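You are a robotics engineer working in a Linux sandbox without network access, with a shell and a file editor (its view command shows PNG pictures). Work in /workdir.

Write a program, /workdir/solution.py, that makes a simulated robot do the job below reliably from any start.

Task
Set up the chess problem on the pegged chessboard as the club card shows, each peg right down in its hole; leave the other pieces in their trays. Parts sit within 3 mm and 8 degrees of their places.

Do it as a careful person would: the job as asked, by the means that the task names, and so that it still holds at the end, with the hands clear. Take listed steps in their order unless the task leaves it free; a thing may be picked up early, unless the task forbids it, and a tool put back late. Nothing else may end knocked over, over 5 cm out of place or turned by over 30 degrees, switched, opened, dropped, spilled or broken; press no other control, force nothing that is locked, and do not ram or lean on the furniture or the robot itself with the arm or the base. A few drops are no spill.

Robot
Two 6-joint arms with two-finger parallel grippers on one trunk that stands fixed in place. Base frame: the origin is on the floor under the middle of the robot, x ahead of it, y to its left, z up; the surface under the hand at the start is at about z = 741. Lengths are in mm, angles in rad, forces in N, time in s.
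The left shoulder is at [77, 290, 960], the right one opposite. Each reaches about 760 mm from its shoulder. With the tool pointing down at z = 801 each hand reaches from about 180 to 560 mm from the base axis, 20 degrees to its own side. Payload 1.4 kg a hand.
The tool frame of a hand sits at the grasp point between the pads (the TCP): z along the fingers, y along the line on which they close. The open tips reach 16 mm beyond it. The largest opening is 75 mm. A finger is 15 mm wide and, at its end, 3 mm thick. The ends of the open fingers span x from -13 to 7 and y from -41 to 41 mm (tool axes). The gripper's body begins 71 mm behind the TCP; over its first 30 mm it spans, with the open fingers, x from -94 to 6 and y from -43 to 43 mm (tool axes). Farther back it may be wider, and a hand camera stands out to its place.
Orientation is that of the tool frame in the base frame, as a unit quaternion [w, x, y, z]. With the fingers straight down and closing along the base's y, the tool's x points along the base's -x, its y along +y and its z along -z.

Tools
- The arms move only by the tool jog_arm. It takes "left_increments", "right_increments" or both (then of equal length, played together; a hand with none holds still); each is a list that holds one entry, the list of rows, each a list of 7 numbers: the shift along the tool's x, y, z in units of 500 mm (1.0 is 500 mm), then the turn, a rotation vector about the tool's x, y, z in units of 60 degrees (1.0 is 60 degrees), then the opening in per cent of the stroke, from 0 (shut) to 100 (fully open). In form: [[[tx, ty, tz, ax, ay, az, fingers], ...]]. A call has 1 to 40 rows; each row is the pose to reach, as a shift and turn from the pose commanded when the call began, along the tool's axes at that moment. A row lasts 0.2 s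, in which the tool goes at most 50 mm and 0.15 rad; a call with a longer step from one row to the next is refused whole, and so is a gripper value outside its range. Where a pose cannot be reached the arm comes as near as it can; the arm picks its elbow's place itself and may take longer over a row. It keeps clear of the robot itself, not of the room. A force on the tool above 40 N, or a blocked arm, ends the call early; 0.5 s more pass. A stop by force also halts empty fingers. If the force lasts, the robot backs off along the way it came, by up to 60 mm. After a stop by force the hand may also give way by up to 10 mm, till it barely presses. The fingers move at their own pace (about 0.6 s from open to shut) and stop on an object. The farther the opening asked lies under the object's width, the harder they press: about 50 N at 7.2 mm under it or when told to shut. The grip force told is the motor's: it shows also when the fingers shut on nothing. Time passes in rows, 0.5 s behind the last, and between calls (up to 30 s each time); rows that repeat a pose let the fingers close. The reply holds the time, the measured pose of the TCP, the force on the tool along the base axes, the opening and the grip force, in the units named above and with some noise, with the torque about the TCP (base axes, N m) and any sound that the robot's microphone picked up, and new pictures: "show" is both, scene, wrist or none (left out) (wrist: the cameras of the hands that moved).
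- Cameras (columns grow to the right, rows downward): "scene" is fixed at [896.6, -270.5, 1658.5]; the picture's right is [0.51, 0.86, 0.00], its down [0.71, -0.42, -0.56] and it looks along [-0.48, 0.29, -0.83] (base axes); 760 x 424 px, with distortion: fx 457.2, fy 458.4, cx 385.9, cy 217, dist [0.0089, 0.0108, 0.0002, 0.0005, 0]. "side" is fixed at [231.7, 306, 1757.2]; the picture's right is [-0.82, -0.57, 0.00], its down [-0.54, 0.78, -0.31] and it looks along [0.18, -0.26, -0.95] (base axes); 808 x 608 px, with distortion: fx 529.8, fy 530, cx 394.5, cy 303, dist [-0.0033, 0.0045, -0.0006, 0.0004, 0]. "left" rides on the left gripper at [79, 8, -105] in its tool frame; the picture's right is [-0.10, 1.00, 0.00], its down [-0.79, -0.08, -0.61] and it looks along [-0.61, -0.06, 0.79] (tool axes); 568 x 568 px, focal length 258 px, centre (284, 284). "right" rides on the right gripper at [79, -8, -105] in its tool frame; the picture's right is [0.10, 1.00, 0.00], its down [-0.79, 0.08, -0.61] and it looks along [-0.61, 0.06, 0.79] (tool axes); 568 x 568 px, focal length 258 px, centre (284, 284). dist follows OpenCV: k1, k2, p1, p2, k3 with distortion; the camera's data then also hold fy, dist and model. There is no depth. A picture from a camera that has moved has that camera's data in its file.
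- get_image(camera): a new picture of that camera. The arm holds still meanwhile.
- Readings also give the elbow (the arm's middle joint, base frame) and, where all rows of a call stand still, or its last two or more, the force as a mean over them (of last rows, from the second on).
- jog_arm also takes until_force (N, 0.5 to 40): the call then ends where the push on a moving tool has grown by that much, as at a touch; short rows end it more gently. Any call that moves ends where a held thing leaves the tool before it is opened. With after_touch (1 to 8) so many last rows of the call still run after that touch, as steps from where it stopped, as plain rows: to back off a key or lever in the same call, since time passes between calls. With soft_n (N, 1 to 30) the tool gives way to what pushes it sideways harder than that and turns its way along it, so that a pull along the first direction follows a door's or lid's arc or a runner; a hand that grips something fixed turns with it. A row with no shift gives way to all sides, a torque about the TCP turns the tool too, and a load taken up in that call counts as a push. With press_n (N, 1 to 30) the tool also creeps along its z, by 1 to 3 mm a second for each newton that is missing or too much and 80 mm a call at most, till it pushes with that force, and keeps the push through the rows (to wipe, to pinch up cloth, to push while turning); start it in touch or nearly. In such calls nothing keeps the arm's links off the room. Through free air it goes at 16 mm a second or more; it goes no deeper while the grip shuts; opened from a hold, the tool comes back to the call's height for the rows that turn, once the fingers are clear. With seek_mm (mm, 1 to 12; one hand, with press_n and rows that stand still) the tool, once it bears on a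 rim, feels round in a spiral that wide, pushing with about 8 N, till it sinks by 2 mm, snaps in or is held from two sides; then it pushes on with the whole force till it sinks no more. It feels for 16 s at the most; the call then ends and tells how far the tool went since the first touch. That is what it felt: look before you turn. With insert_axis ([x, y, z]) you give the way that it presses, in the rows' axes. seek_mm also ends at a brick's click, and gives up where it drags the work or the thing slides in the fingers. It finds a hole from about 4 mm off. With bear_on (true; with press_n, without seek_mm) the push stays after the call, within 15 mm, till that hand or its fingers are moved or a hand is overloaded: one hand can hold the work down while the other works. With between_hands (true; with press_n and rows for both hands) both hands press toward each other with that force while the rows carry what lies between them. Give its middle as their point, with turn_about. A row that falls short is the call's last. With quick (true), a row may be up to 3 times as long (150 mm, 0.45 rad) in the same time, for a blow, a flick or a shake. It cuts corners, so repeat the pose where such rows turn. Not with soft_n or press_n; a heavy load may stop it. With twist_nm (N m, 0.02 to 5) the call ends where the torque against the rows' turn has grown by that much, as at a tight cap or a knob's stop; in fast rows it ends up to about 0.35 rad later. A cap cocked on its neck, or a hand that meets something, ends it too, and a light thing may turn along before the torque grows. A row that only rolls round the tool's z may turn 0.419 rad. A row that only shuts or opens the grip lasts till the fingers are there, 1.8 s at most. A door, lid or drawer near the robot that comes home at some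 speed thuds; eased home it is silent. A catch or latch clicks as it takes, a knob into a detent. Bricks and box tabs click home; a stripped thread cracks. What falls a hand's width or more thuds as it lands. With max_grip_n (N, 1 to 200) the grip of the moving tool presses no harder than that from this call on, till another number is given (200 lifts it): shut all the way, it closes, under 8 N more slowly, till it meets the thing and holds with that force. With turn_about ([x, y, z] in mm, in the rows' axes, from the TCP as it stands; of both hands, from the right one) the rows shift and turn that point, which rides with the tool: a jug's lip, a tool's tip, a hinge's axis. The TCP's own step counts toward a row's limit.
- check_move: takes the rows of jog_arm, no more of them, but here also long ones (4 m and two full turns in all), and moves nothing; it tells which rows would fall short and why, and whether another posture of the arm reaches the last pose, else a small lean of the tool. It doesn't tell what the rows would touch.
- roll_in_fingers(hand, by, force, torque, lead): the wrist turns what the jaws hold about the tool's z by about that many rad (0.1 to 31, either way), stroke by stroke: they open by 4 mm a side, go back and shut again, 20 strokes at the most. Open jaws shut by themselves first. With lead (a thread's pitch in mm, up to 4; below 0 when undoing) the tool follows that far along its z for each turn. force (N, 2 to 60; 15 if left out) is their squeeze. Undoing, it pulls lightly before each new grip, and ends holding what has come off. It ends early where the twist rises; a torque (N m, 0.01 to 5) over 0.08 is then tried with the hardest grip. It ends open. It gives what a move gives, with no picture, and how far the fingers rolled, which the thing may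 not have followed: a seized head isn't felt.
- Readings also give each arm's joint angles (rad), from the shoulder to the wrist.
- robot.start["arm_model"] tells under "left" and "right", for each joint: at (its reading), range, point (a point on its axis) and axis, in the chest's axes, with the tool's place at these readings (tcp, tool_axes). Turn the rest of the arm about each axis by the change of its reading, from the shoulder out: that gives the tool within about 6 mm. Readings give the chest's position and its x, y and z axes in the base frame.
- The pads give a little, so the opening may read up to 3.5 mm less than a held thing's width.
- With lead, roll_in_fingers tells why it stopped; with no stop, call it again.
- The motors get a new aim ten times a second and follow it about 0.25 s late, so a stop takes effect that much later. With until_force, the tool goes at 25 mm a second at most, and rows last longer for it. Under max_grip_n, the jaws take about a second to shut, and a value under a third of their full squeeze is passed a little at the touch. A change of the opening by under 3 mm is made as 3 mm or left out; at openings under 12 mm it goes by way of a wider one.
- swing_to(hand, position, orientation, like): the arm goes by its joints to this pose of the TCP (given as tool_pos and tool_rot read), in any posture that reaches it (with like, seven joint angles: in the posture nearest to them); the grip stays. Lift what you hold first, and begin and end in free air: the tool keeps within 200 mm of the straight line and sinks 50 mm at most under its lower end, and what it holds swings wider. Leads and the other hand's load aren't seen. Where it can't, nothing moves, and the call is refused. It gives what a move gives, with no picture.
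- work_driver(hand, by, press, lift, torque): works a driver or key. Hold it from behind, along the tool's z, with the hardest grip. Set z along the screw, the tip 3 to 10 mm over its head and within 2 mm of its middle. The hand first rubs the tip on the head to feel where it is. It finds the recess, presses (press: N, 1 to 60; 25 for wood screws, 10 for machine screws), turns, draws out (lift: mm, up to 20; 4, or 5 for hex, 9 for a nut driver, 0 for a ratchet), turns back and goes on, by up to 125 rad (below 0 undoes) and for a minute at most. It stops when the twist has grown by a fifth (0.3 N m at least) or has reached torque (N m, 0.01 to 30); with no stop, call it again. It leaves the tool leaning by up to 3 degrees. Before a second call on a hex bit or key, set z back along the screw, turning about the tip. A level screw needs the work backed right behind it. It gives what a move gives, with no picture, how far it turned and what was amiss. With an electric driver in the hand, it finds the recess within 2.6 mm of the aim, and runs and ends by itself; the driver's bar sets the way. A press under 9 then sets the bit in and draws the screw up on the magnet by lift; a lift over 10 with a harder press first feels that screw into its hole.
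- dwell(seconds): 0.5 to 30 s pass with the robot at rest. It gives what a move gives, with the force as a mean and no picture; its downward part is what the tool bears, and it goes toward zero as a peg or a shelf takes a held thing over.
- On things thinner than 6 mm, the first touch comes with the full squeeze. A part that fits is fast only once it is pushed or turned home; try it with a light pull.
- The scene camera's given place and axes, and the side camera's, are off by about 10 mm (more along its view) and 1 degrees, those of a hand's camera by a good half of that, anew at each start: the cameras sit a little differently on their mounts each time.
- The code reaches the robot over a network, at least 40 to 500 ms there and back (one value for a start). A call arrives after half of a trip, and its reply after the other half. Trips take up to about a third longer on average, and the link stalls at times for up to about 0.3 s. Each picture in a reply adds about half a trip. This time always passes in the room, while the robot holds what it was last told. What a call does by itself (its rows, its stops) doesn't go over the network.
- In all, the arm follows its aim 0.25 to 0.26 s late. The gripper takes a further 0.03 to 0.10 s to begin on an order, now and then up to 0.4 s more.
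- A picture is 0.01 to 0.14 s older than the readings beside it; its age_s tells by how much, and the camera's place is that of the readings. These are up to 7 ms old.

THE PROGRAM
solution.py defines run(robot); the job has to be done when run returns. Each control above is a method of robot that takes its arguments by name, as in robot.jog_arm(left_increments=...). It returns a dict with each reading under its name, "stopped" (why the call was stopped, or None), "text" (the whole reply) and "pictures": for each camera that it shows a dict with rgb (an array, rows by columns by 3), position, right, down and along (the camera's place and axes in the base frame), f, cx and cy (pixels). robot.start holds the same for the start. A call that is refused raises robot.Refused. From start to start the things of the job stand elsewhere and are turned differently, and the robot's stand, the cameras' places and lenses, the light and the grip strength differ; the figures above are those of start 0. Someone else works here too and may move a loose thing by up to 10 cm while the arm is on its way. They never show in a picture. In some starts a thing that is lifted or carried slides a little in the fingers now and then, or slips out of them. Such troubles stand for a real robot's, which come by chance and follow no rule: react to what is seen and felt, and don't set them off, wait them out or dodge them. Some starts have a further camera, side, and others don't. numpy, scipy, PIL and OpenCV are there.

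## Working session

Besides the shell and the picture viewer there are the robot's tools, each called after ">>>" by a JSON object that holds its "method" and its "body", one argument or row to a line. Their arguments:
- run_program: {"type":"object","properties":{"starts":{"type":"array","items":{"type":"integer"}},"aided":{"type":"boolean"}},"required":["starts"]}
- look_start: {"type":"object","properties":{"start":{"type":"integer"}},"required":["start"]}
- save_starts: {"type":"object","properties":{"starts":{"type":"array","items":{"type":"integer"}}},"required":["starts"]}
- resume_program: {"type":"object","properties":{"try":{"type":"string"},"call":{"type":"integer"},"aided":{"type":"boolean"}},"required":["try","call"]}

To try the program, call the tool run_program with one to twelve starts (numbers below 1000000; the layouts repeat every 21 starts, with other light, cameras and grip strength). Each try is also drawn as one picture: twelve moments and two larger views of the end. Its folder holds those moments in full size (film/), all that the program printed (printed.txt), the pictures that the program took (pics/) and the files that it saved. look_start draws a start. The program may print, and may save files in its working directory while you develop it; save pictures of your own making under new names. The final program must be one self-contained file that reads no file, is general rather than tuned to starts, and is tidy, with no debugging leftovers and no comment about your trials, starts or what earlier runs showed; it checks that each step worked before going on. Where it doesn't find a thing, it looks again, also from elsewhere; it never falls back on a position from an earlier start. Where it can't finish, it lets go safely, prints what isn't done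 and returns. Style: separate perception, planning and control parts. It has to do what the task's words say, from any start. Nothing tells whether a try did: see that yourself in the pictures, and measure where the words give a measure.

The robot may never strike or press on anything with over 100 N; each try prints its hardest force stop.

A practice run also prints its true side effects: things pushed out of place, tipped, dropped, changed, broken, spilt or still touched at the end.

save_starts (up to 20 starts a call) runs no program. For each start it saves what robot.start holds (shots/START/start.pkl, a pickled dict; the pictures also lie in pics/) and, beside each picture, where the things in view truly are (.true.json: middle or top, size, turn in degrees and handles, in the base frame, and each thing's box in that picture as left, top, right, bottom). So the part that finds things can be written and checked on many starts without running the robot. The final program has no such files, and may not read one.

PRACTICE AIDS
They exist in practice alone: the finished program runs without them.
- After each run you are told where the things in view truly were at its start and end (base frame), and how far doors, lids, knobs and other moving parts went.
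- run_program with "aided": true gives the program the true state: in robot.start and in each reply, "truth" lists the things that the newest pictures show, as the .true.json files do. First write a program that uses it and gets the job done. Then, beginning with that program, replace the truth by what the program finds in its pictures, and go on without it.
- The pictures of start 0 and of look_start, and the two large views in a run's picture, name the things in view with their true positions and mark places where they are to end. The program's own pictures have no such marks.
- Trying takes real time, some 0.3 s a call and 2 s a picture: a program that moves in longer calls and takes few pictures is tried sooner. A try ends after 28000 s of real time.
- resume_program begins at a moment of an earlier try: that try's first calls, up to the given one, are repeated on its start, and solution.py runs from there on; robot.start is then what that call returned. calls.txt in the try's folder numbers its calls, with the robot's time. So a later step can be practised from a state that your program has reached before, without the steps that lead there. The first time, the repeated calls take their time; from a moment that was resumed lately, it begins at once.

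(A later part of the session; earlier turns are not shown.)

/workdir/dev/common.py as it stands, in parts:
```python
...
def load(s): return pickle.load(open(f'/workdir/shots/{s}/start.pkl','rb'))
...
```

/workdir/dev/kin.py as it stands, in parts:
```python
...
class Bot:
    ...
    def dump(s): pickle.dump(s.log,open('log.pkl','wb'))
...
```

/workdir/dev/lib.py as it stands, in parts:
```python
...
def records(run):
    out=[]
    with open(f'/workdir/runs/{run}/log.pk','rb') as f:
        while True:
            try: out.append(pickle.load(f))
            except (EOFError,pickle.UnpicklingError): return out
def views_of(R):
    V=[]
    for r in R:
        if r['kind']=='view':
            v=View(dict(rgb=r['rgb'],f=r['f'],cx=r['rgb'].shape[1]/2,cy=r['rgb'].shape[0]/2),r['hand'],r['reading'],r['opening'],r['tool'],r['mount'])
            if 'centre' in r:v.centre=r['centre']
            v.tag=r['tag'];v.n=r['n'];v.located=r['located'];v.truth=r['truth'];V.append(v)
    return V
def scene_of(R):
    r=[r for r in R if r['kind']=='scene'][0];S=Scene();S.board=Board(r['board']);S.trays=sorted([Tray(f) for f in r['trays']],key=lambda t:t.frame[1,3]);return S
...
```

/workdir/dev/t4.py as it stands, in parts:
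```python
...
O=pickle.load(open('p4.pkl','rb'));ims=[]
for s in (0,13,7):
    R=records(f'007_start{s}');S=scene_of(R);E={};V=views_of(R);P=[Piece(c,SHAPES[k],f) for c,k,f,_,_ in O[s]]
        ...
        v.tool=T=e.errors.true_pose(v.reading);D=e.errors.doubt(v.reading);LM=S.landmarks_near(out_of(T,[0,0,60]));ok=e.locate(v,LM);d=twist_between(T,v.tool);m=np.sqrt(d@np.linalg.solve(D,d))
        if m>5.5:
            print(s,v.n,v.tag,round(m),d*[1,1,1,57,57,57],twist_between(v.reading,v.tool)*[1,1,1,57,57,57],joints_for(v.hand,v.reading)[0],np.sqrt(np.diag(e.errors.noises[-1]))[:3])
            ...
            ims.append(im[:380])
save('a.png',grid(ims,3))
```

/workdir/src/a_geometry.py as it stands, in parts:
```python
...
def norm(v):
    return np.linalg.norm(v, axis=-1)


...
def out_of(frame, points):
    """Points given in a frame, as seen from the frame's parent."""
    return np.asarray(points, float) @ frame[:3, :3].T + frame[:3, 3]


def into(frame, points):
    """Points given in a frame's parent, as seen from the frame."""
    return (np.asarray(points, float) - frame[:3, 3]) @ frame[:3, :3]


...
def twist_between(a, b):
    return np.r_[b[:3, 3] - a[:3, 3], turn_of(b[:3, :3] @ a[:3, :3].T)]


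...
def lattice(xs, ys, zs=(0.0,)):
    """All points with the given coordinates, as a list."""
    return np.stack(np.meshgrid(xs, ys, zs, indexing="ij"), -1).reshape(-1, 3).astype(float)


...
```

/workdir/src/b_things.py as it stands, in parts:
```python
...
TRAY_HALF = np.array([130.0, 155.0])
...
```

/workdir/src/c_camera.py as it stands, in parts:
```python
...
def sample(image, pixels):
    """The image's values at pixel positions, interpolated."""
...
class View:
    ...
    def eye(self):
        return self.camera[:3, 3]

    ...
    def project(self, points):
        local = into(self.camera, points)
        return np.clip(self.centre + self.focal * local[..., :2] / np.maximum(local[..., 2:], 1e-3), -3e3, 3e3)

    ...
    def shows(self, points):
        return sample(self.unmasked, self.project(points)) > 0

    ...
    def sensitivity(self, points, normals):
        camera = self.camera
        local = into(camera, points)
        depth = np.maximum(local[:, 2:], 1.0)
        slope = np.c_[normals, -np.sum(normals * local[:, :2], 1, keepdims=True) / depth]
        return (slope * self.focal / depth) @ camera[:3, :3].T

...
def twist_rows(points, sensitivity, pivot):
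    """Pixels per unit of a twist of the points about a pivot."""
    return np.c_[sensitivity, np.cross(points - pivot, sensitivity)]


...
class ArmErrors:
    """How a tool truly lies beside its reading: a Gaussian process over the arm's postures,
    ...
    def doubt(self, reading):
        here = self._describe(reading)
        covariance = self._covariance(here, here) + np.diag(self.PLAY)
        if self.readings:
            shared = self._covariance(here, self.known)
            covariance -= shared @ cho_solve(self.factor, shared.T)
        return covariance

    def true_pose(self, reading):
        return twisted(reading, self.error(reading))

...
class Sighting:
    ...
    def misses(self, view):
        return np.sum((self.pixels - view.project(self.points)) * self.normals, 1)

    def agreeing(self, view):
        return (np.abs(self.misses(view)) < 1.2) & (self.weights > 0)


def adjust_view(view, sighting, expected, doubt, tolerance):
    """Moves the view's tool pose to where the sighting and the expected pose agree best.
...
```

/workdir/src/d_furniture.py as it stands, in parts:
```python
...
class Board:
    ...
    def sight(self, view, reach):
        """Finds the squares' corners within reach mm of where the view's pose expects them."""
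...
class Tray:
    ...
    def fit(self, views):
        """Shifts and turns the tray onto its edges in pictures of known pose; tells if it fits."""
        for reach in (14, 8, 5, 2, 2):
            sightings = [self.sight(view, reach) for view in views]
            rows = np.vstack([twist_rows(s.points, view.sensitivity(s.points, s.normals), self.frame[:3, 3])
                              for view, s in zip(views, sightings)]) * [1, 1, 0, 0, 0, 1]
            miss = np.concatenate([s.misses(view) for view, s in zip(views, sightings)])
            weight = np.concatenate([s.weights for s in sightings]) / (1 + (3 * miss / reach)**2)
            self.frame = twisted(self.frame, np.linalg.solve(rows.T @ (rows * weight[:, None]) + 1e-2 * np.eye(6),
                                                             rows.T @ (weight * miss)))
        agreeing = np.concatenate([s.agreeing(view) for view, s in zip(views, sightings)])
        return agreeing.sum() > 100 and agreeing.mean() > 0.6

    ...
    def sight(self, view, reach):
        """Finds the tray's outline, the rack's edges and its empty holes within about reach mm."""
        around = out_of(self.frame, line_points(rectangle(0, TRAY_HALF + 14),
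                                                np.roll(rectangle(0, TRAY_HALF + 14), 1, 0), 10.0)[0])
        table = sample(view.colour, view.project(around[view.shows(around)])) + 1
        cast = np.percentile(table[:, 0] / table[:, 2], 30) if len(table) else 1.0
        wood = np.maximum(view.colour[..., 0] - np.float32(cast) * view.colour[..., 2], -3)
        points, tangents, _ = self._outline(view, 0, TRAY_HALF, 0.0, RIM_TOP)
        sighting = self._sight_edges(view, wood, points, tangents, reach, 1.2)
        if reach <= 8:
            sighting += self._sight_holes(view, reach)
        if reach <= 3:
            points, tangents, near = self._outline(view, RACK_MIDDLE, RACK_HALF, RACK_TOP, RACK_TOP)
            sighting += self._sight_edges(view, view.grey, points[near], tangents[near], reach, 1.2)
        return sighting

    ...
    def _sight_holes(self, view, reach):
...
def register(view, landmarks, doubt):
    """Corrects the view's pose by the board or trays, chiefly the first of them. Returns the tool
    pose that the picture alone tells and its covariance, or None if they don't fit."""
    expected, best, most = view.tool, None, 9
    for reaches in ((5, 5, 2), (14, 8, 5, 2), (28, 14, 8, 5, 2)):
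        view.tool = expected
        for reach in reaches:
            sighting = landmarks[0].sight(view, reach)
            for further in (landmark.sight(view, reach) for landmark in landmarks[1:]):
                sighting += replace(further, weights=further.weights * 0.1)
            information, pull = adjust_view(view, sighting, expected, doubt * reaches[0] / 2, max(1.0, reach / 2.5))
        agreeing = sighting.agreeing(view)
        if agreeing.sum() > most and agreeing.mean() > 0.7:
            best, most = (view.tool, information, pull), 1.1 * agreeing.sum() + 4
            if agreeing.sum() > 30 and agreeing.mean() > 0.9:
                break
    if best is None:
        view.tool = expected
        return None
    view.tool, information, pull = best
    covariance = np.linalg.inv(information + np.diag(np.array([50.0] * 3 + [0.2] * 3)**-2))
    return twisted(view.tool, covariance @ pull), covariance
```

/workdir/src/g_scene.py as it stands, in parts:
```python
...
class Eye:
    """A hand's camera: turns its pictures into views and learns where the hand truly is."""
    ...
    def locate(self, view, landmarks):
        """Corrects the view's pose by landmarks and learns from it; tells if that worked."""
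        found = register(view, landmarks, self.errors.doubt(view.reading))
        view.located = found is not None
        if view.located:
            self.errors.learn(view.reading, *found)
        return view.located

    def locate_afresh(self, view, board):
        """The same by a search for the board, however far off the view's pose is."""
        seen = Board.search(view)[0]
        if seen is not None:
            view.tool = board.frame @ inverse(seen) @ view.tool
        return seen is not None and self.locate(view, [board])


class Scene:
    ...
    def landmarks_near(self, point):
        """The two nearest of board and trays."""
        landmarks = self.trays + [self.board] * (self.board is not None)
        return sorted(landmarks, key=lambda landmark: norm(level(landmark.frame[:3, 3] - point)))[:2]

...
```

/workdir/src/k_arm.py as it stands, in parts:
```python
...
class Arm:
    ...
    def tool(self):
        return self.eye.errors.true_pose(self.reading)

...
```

View /workdir/v/a.png

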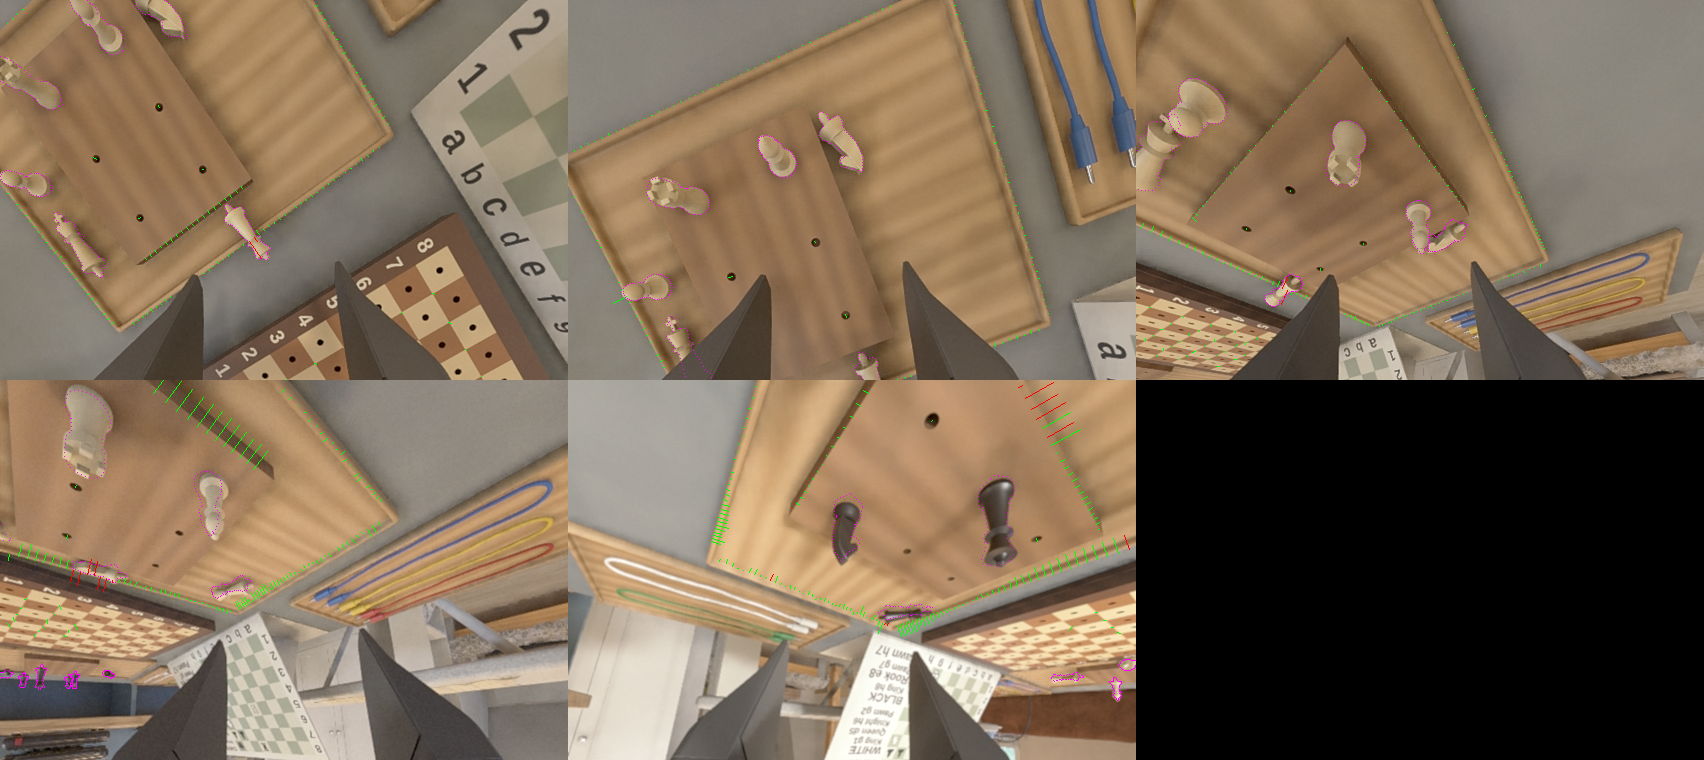

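```bash
cd /workdir && python - <<'E'
p='src/d_furniture.py';s=open(p).read()
s=s.replace("((5, 5, 2), (14, 8, 5, 2), (28, 14, 8, 5, 2))","((6, 4, 2), (14, 8, 5, 3, 2), (28, 14, 8, 5, 3, 2))")
s=s.replace("doubt * reaches[0] / 2, max(1.0, reach / 2.5))","doubt * reaches[0] / 2, 0.6 * reach)")
s=s.replace("agreeing.sum() > most and agreeing.mean() > 0.7","agreeing.sum() > most and agreeing.mean() > 0.6").replace("1.1 * agreeing.sum() + 4","agreeing.sum() + 3").replace("agreeing.sum() > 30 and agreeing.mean() > 0.9","agreeing.sum() > 30 and agreeing.mean() > 0.85").replace("agreeing.sum() > 100 and agreeing.mean() > 0.6","agreeing.sum() > 100 and agreeing.mean() > 0.5")
s=s.replace("        if reach <= 8:\n            sighting += self._sight_holes(view, reach)\n        if reach <= 3:","        sighting += self._sight_holes(view, min(reach, 20))\n        if reach <= 5:")
open(p,'w').write(s)
p='src/c_camera.py';s=open(p).read()
s=s.replace("return (np.abs(self.misses(view)) < 1.2) & (self.weights > 0)","return np.exp(-self.misses(view)**2) * (self.weights > 0)")
open(p,'w').write(s)
E
cd dev && cat > t3.py <<'E'
from lib import *
import json
out={}
for run in sys.argv[1:]:
    R=records(run);S=scene_of(R);E={};o=[];t0=time.time();V=views_of(R);M0={};stale=[]
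    for v in V:
        j=json.load(open(f'../runs/{run}/pics/{v.n:03d}_{v.hand}.json'));m=into(v.reading,j['position']);stale.append(norm(m-M0.setdefault(v.hand,m)))
        if v.hand not in E:E[v.hand]=e=Eye.__new__(Eye);e.hand=v.hand;e.errors=ArmErrors(v.hand)
        e=E[v.hand];old=v.tool
        if v.tag=='over':v.tool=v.reading;e.locate_afresh(v,S.board);continue
        if v.tag=='card':continue
        v.tool=T=e.errors.true_pose(v.reading);D=e.errors.doubt(v.reading);LM=S.landmarks_near(out_of(T,[0,0,60]));ok=e.locate(v,LM);d=twist_between(T,v.tool)
        q=LM[0].sight(v,2).agreeing(v).mean()
        o.append('X' if not ok else f"{norm(d[:3]):.0f}/{np.sqrt(d@np.linalg.solve(D,d)):.0f}"+(f'!{q:.2f}' if q<.8 else ''))
    print(run,round((time.time()-t0)/len(V),2),'stale',round(max(stale),1),*o)
    for h,e in E.items():out[run,h]=(np.array(e.errors.readings),np.array(e.errors.errors),np.array(e.errors.noises)-np.diag(ArmErrors.PLAY))
pickle.dump(out,open('t3.pkl','wb'))
E
export OMP_NUM_THREADS=1 OPENBLAS_NUM_THREADS=1; python t3.py 007_start{0,7,13,5,12,19,9}
```

```text
Traceback (most recent call last):
  File "/workdir/dev/t3.py", line 7, in <module>
    j=json.load(open(f'../runs/{run}/pics/{v.n:03d}_{v.hand}.json'));m=into(v.reading,j['position']);stale.append(norm(m-M0.setdefault(v.hand,m)))
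                ~~~~^^^^^^^^^^^^^^^^^^^^^^^^^^^^^^^^^^^^^^^^^^^^^^^
FileNotFoundError: [Errno 2] No such file or directory: '../runs/007_start0/pics/003_left.json'
```

```bash
cd /workdir/dev && ls ../runs/007_start0/pics | sed -n '9,18p'; head -6 ../runs/007_start0/calls.txt; python - <<'E'
from lib import *
R=records('007_start0');print([r for r in R if r['kind']=='call' and r['name']=='get_image'][0]['reply']['text'][:300]);print([v.n for v in views_of(R)][:6])
E
cat $(ls ../runs/007_start0/pics/*left*.json | sed -n 3p)
```

```text
004_left.json
004_left.png
006_left.json
006_left.png
008_left.json
008_left.png
011_left.json
011_left.png
015_right.json
015_right.png
1 2.3 s jog_arm
2 5.4 s jog_arm
3 5.5 s get_image
4 7.7 s jog_arm
5 7.9 s get_image
6 9.9 s jog_arm
taken
[3, 5, 7, 9, 12, 14]
{"position": [343.6, 242.2, 1088.4], "right": [0.2324, 0.9722, 0.0275], "down": [0.5466, -0.154, 0.8231], "along": [0.8045, -0.1762, -0.5672], "f": 257.8, "cx": 284.0, "cy": 284.0, "age_s": 0.127}
```

```bash
cd /workdir/dev && python - <<'E'
s=open('t3.py').read()
s=s.replace("    for v in V:\n        j=json.load(open(f'../runs/{run}/pics/{v.n:03d}_{v.hand}.json'))","    J=[f for f in sorted(glob.glob(f'../runs/{run}/pics/*.json')) if '/000_' not in f and 'true' not in f];assert len(J)==len(V)\n    for v,f in zip(V,J):\n        j=json.load(open(f))")
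open('t3.py','w').write(s)
E
export OMP_NUM_THREADS=1 OPENBLAS_NUM_THREADS=1; python t3.py 007_start{0,7,13,5,12,19,9}
```

```text
007_start0 0.14 stale 0.7 2/1 4/2 3/1 5/2 3/1 3/2 2/1 0/1 3/2 1/1 1/1 3/4!0.57 11/3 2/1 7/3 4/2 5/3 11/6 2/1 3/2 7/2 1/1 5/6!0.77 7/8 11/8 7/6!0.75 8/7 6/4!0.68
007_start7 0.13 stale 1.1 1/1 3/2 2/1 3/2 2/1 5/5!0.75 1/1 1/1 4/3 2/2 3/3 2/2 X X 4/2 1/1 3/1 2/2!0.77 1/1 2/2 0/1 1/1 2/3 2/2 1/2 1/2 1/1 1/1 1/1 2/2 1/1!0.52 1/1
007_start13 0.13 stale 0.9 4/2 5/3 6/2 4/2 4/2 4/2 1/1 2/2 4/3 2/3 4/1 2/2 1/1 1/3!0.61 9/3 4/3 10/4 X 5/2 0/1 1/1 1/1 2/3 1/1 1/1 1/1 2/1 2/1 2/2 1/2 4/3!0.50 2/2
007_start5 0.13 stale 0.9 2/1 2/2 2/1 2/1 3/1!0.71 2/2 1/1 1/1 2/2 2/2 3/1 1/1 1/2 1/2!0.79
007_start12 0.14 stale 1.1 4/2 4/2 3/1 4/3!0.79 2/1 1/2!0.59 2/1 1/1 4/3 2/2 2/2 6/6!0.54 3/1 2/2 2/3 2/3!0.59
007_start19 0.15 stale 1.2 3/1 1/1 4/1 5/3 1/1 2/2 1/1 1/1 4/3 2/2 2/2 4/5 7/2 3/2 1/1 3/3!0.69
007_start9 0.12 stale 0.9 2/1 2/2 2/1 4/3 2/1 1/1 2/1 2/1 2/2 1/1 3/1 1/1 2/2 2/3!0.58
```

```bash
cd /workdir/dev && sed -i 's/if m>5.5:/if not ok or LM[0].sight(v,2).agreeing(v).mean()<.6:/; s/for s in (0,13,7):/for s in (0,13,7,12):/; s/grid(ims,3)/grid(ims[:9],3)/' t4.py && python t4.py | cut -c1-90
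```

```text
0 42 black pegged knight 4 [-1.42  2.05  0.88 -0.11 -0.51  0.07] [ 11.88 -25.37   1.94  -1
13 57 survey white 0 [0. 0. 0. 0. 0. 0.] [-25.97   8.69  12.     0.8   -2.15   0.44] [-0.1
13 83 white pegged bishop 3 [-2.49  2.39 -0.65  0.1  -0.33  0.18] [-27.42   8.19  10.43   
7 44 black pegged knight 0 [0. 0. 0. 0. 0. 0.] [16.36 -5.15  5.7  -1.75 -2.15  5.07] [0.01
7 46 black pegged knight 0 [0. 0. 0. 0. 0. 0.] [ 19.41 -12.47   5.16  -2.14  -5.32   4.79]
7 83 white pegged bishop 1 [ 0.01 -0.32 -0.44 -0.01 -0.2  -0.04] [ -6.53 -13.35  -3.91  -1
12 30 survey black 2 [-0.81 -0.48  1.15  0.03 -0.77 -0.07] [ -9.58  -7.66 -15.94   2.36   
12 42 black pegged king 6 [-4.49 -3.16 -0.95 -0.07 -0.18 -0.31] [-13.71 -11.47 -17.59   1.
12 50 black pegged knight 3 [-1.3   0.    1.5  -0.12 -0.05 -0.06] [-12.16  -9.34 -12.44   
```

View /workdir/v/a.png

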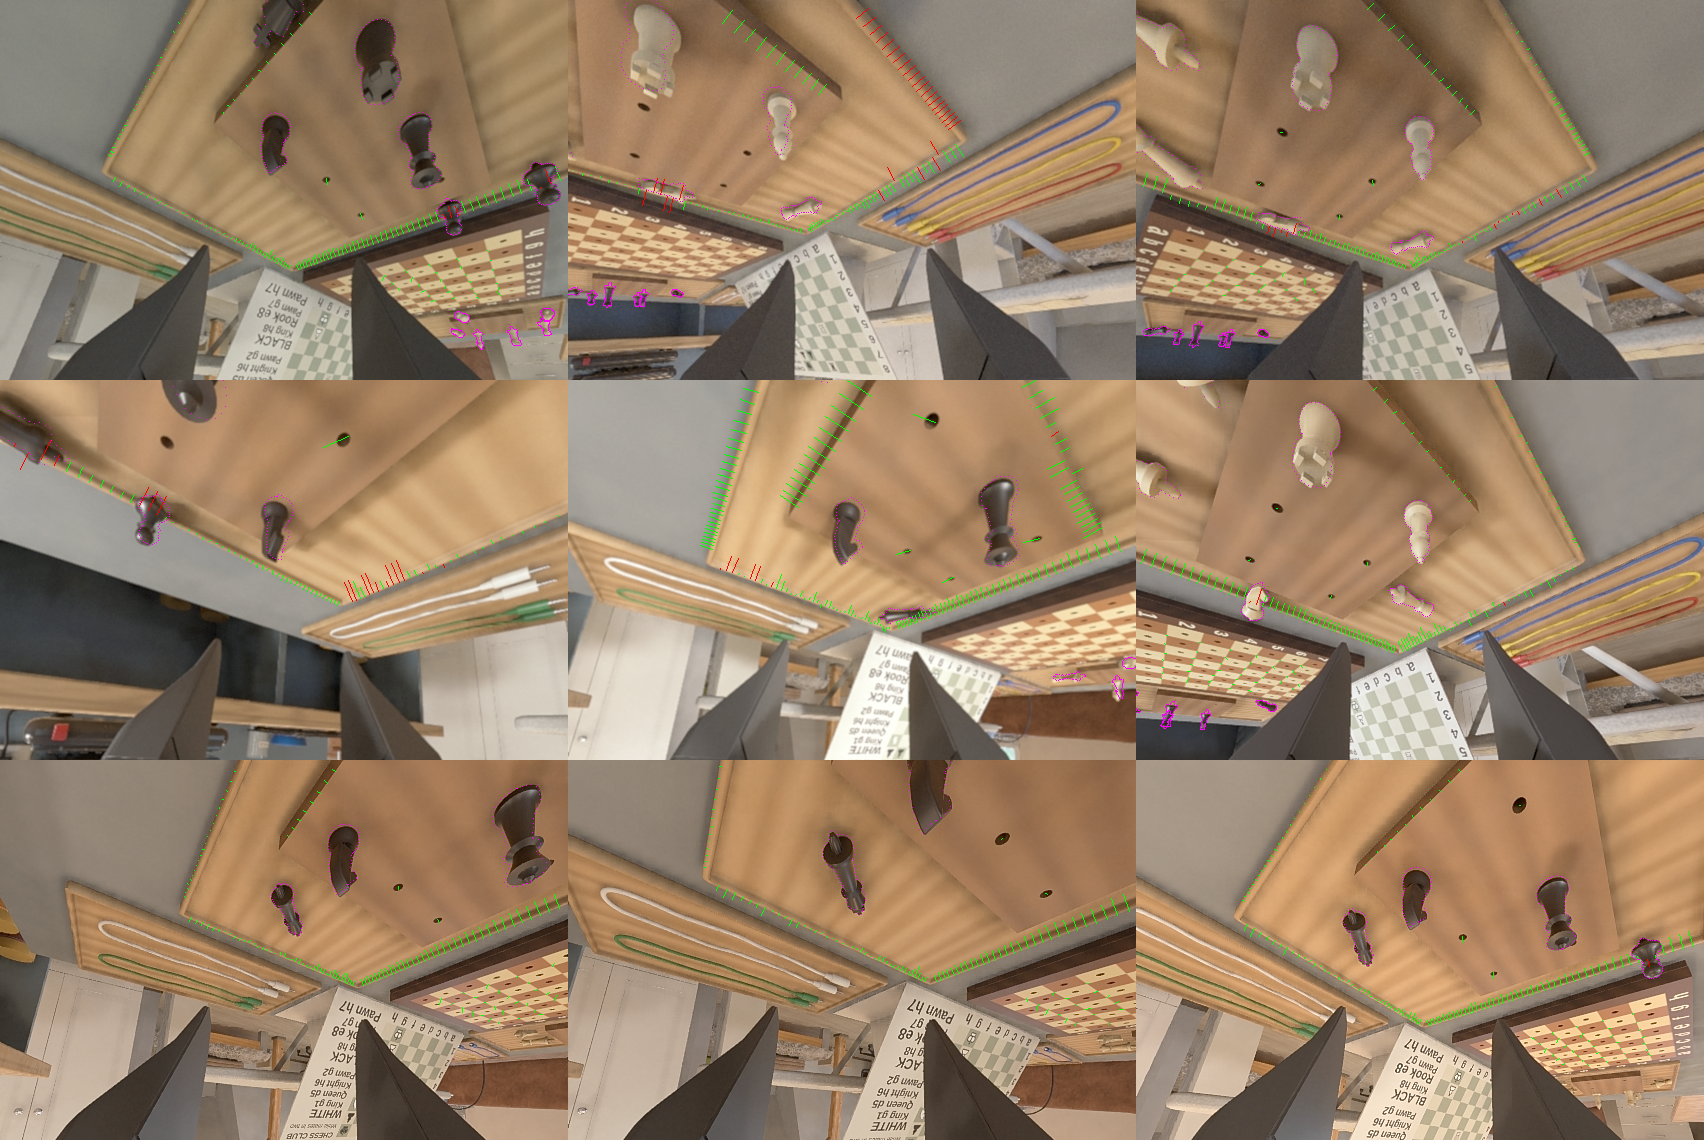

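```bash
cd /workdir/dev && cat > t5.py <<'E'
import lib
from lib import *
D=[]
for s in (0,7,13,12,19,5):
    R=records(f'007_start{s}');S=scene_of(R)
    for v in views_of(R):
        if v.tag not in('over','card') and v.located:D.append((v,min(S.trays,key=lambda t:norm(t.frame[:3,3]-v.tool[:3,3])),S,v.tool))
dd=np.diag([25]*3+[.0006]*3);pts=[]
for it in range(3):
    A=np.eye(8)*1e-2;g=np.zeros(8);pts=[]
    for v,t,S,T0 in D:
        for reach in (4,2):
            s=t.sight(v,reach);adjust_view(v,s,T0,dd,1.5)
        m=s.misses(v);w=s.weights/(1+(m/1.2)**2);se=v.sensitivity(s.points,s.normals);J=twist_rows(s.points,se,v.tool[:3,3]);P=into(t.frame,s.points);sl=se@t.frame[:3,:3]
        ox,oy=abs(abs(P[:,0])-lib.TRAY_HALF[0])<.01,abs(abs(P[:,1])-lib.TRAY_HALF[1])<.01;top=P[:,2]>3;rx=(abs(abs(P[:,0])-90)<.01)&~oy;ry=(abs(abs(P[:,1]+30)-65)<.01)&~ox&(abs(P[:,2]-17)<.01)
        sx,sy=sl[:,0]*np.sign(P[:,0]),sl[:,1]*np.sign(P[:,1])
        G=np.c_[(ox|oy)*top*sl[:,2],ox*sx,oy*sy,(ox|oy)*~top*sl[:,2],~top*(ox*sx+oy*sy),rx*sx,ry*sy,(rx|ry)*sl[:,2]]
        H=np.linalg.inv(J.T@(J*w[:,None])+np.linalg.inv(dd));B=G.T@(J*w[:,None]);A+=G.T@(G*w[:,None])-B@H@B.T;g+=G.T@(w*m)-B@H@(J.T@(w*m))
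    x=np.linalg.solve(A,g);print('top,hx,hy,foot z,foot out,rack x,rack y,rack z',x,lib.RIM_TOP);lib.RIM_TOP+=x[0];lib.TRAY_HALF+=x[1:3]
print(lib.RIM_TOP,lib.TRAY_HALF)
# rim cross-section brightness from near-vertical views
prof=[]
for v,t,S,T0 in D:
    e=into(t.frame,v.eye)
    for sg in (-1,1):
        if abs(e[0]*sg-150)<25:
            X=out_of(t.frame,lattice(sg*np.arange(118,134,.5),e[1]+np.arange(30,120,3),[lib.RIM_TOP])).reshape(32,-1,3)
            if v.shows(X).all() and e[1]<20:p=np.median(sample(v.grey,v.project(X)),1);prof.append(p/p.mean())
print(len(prof),np.c_[np.arange(118,134,.5),np.mean(prof,0)].T)
E
python t5.py
```

```text
top,hx,hy,foot z,foot out,rack x,rack y,rack z [-0.89 -0.27 -0.13  3.3   0.16 -0.   -0.09 -0.42] 11.0
top,hx,hy,foot z,foot out,rack x,rack y,rack z [-0.73  0.3   0.3   3.05 -0.08 -0.02 -0.02 -0.41] 10.114808218353012
top,hx,hy,foot z,foot out,rack x,rack y,rack z [-0.24  0.08  0.08  3.13 -0.12 -0.   -0.01 -0.37] 9.385945528088731
9.142769090629324 [130.12 155.24]
18 [[118.   118.5  119.   119.5  120.   120.5  121.   121.5  122.   122.5  123.   123.5  124.   124.5  125.   125.5  126.   126.5  127.   127.5  128.   128.5  129.   129.5  130.   130.5  131.   131.5
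  132.   132.5  133.   133.5 ]
 [  1.05   1.05   1.05   1.05   1.04   1.03   1.03   1.02   1.01   1.01   1.01   0.99   0.97   0.93   0.9    0.93   1.02   1.12   1.18   1.21   1.21   1.19   1.15   1.1    1.02   0.92   0.82   0.78
    0.78   0.8    0.81   0.83]]
```

```bash
cd /workdir && ls -la . src dev && cat build.sh && wc -l src/*
```

```text
.:
total 100
drwxr-xr-x  9 agent agent  4096 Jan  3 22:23 .
drwxr-xr-x 22 root  root   4096 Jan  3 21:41 ..
-rwxr-xr-x  1 agent agent   344 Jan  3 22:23 build.sh
drwxr-xr-x  2 agent agent  4096 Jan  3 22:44 dev
drwxr-xr-x  2 agent agent  4096 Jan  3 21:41 pics
drwxr-xr-x 15 agent agent  4096 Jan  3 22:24 runs
drwxr-xr-x 42 agent agent  4096 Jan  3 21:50 shots
-rw-r--r--  1 agent agent 58289 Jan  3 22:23 solution.py
drwxr-xr-x  2 agent agent  4096 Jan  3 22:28 src
drwxr-xr-x  3 agent agent  4096 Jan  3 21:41 start0
drwxr-xr-x  2 agent agent  4096 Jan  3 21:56 v

dev:
total 115988
drwxr-xr-x 2 agent agent     4096 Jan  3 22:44 .
drwxr-xr-x 9 agent agent     4096 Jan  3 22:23 ..
-rw-r--r-- 1 agent agent     2121 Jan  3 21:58 brd.py
-rw-r--r-- 1 agent agent     1908 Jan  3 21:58 c1.py
-rw-r--r-- 1 agent agent     1573 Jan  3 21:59 c2.py
-rw-r--r-- 1 agent agent     1487 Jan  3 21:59 c3.py
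-rw-r--r-- 1 agent agent     2803 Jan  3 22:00 c4.py
-rw-r--r-- 1 agent agent      989 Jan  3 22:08 c5.py
-rw-r--r-- 1 agent agent     2764 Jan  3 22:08 c6.py
-rw-r--r-- 1 agent agent     1739 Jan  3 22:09 c7.py
-rw-r--r-- 1 agent agent      681 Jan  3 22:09 c8.py
-rw-r--r-- 1 agent agent      552 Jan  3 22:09 c9.py
-rw-r--r-- 1 agent agent     1437 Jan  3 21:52 common.py
-rw-r--r-- 1 agent agent     1420 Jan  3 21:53 e1.py
-rw-r--r-- 1 agent agent     1917 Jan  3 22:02 e2.py
-rw-r--r-- 1 agent agent      960 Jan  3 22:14 e3.py
-rw-r--r-- 1 agent agent     1339 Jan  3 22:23 e4.py
-rw-r--r-- 1 agent agent     4736 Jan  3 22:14 f1.py
-rw-r--r-- 1 agent agent      961 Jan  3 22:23 fake.py
-rw-r--r-- 1 agent agent     1008 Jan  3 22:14 h1.py
-rw-r--r-- 1 agent agent     2448 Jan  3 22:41 hook.py
-rw-r--r-- 1 agent agent     3479 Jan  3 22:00 kin.py
-rw-r--r-- 1 agent agent     2642 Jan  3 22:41 lib.py
-rw-r--r-- 1 agent agent      363 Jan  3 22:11 p1.py
-rw-r--r-- 1 agent agent     2775 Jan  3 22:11 p2.py
-rw-r--r-- 1 agent agent     1461 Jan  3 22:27 p3.py
-rw-r--r-- 1 agent agent    11760 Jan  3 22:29 p4.pkl
-rw-r--r-- 1 agent agent     2385 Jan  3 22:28 p4.py
-rw-r--r-- 1 agent agent 36794720 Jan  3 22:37 p5.npy
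-rw-r--r-- 1 agent agent     2137 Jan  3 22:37 p5.py
-rw-r--r-- 1 agent agent     1148 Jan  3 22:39 p6.py
-rw-r--r-- 1 agent agent     1162 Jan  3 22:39 p7.py
-rw-r--r-- 1 agent agent      966 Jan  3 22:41 p8.py
-rw-r--r-- 1 agent agent      600 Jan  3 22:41 p9.py
-rw-r--r-- 1 agent agent     3656 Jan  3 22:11 pm0.pkl
-rw-r--r-- 1 agent agent 81703208 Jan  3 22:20 t1.pkl
-rw-r--r-- 1 agent agent     2256 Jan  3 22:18 t1.py
-rw-r--r-- 1 agent agent     1033 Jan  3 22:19 t2.py
-rw-r--r-- 1 agent agent    91005 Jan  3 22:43 t3.pkl
-rw-r--r-- 1 agent agent     1239 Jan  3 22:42 t3.py
-rw-r--r-- 1 agent agent     1408 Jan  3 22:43 t4.py
-rw-r--r-- 1 agent agent     1784 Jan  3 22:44 t5.py

src:
total 88
drwxr-xr-x 2 agent agent  4096 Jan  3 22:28 .
drwxr-xr-x 9 agent agent  4096 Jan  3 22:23 ..
-rw-r--r-- 1 agent agent  6722 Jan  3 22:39 a_geometry.py
-rw-r--r-- 1 agent agent  6104 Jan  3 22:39 b_things.py
-rw-r--r-- 1 agent agent 11992 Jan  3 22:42 c_camera.py
-rw-r--r-- 1 agent agent 15823 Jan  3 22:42 d_furniture.py
-rw-r--r-- 1 agent agent 13570 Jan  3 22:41 e_pieces.py
-rw-r--r-- 1 agent agent  3188 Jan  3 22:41 g_scene.py
-rw-r--r-- 1 agent agent  4088 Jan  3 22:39 h_clearance.py
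-rw-r--r-- 1 agent agent  3555 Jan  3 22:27 i_paths.py
-rw-r--r-- 1 agent agent  3747 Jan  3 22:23 k_arm.py
-rw-r--r-- 1 agent agent  3535 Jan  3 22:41 l_job.py
#!/bin/bash
# build.sh [extra dev files]
cd /workdir
python - "$@" <<'P'
import glob,sys
s='\n\n\n'.join(open(f).read().strip('\n') for f in sorted(glob.glob('src/[a-z]_*.py')))+'\n'
for f in sys.argv[1:]: s+=open('dev/'+f+'.py').read()+'\n'
open('solution.py','w').write(s);compile(s,'solution.py','exec');print(len(s.splitlines()),'lines')
P
  183 src/a_geometry.py
  116 src/b_things.py
  243 src/c_camera.py
  281 src/d_furniture.py
  246 src/e_pieces.py
   68 src/g_scene.py
   82 src/h_clearance.py
   65 src/i_paths.py
   79 src/k_arm.py
   76 src/l_job.py
 1439 total
```

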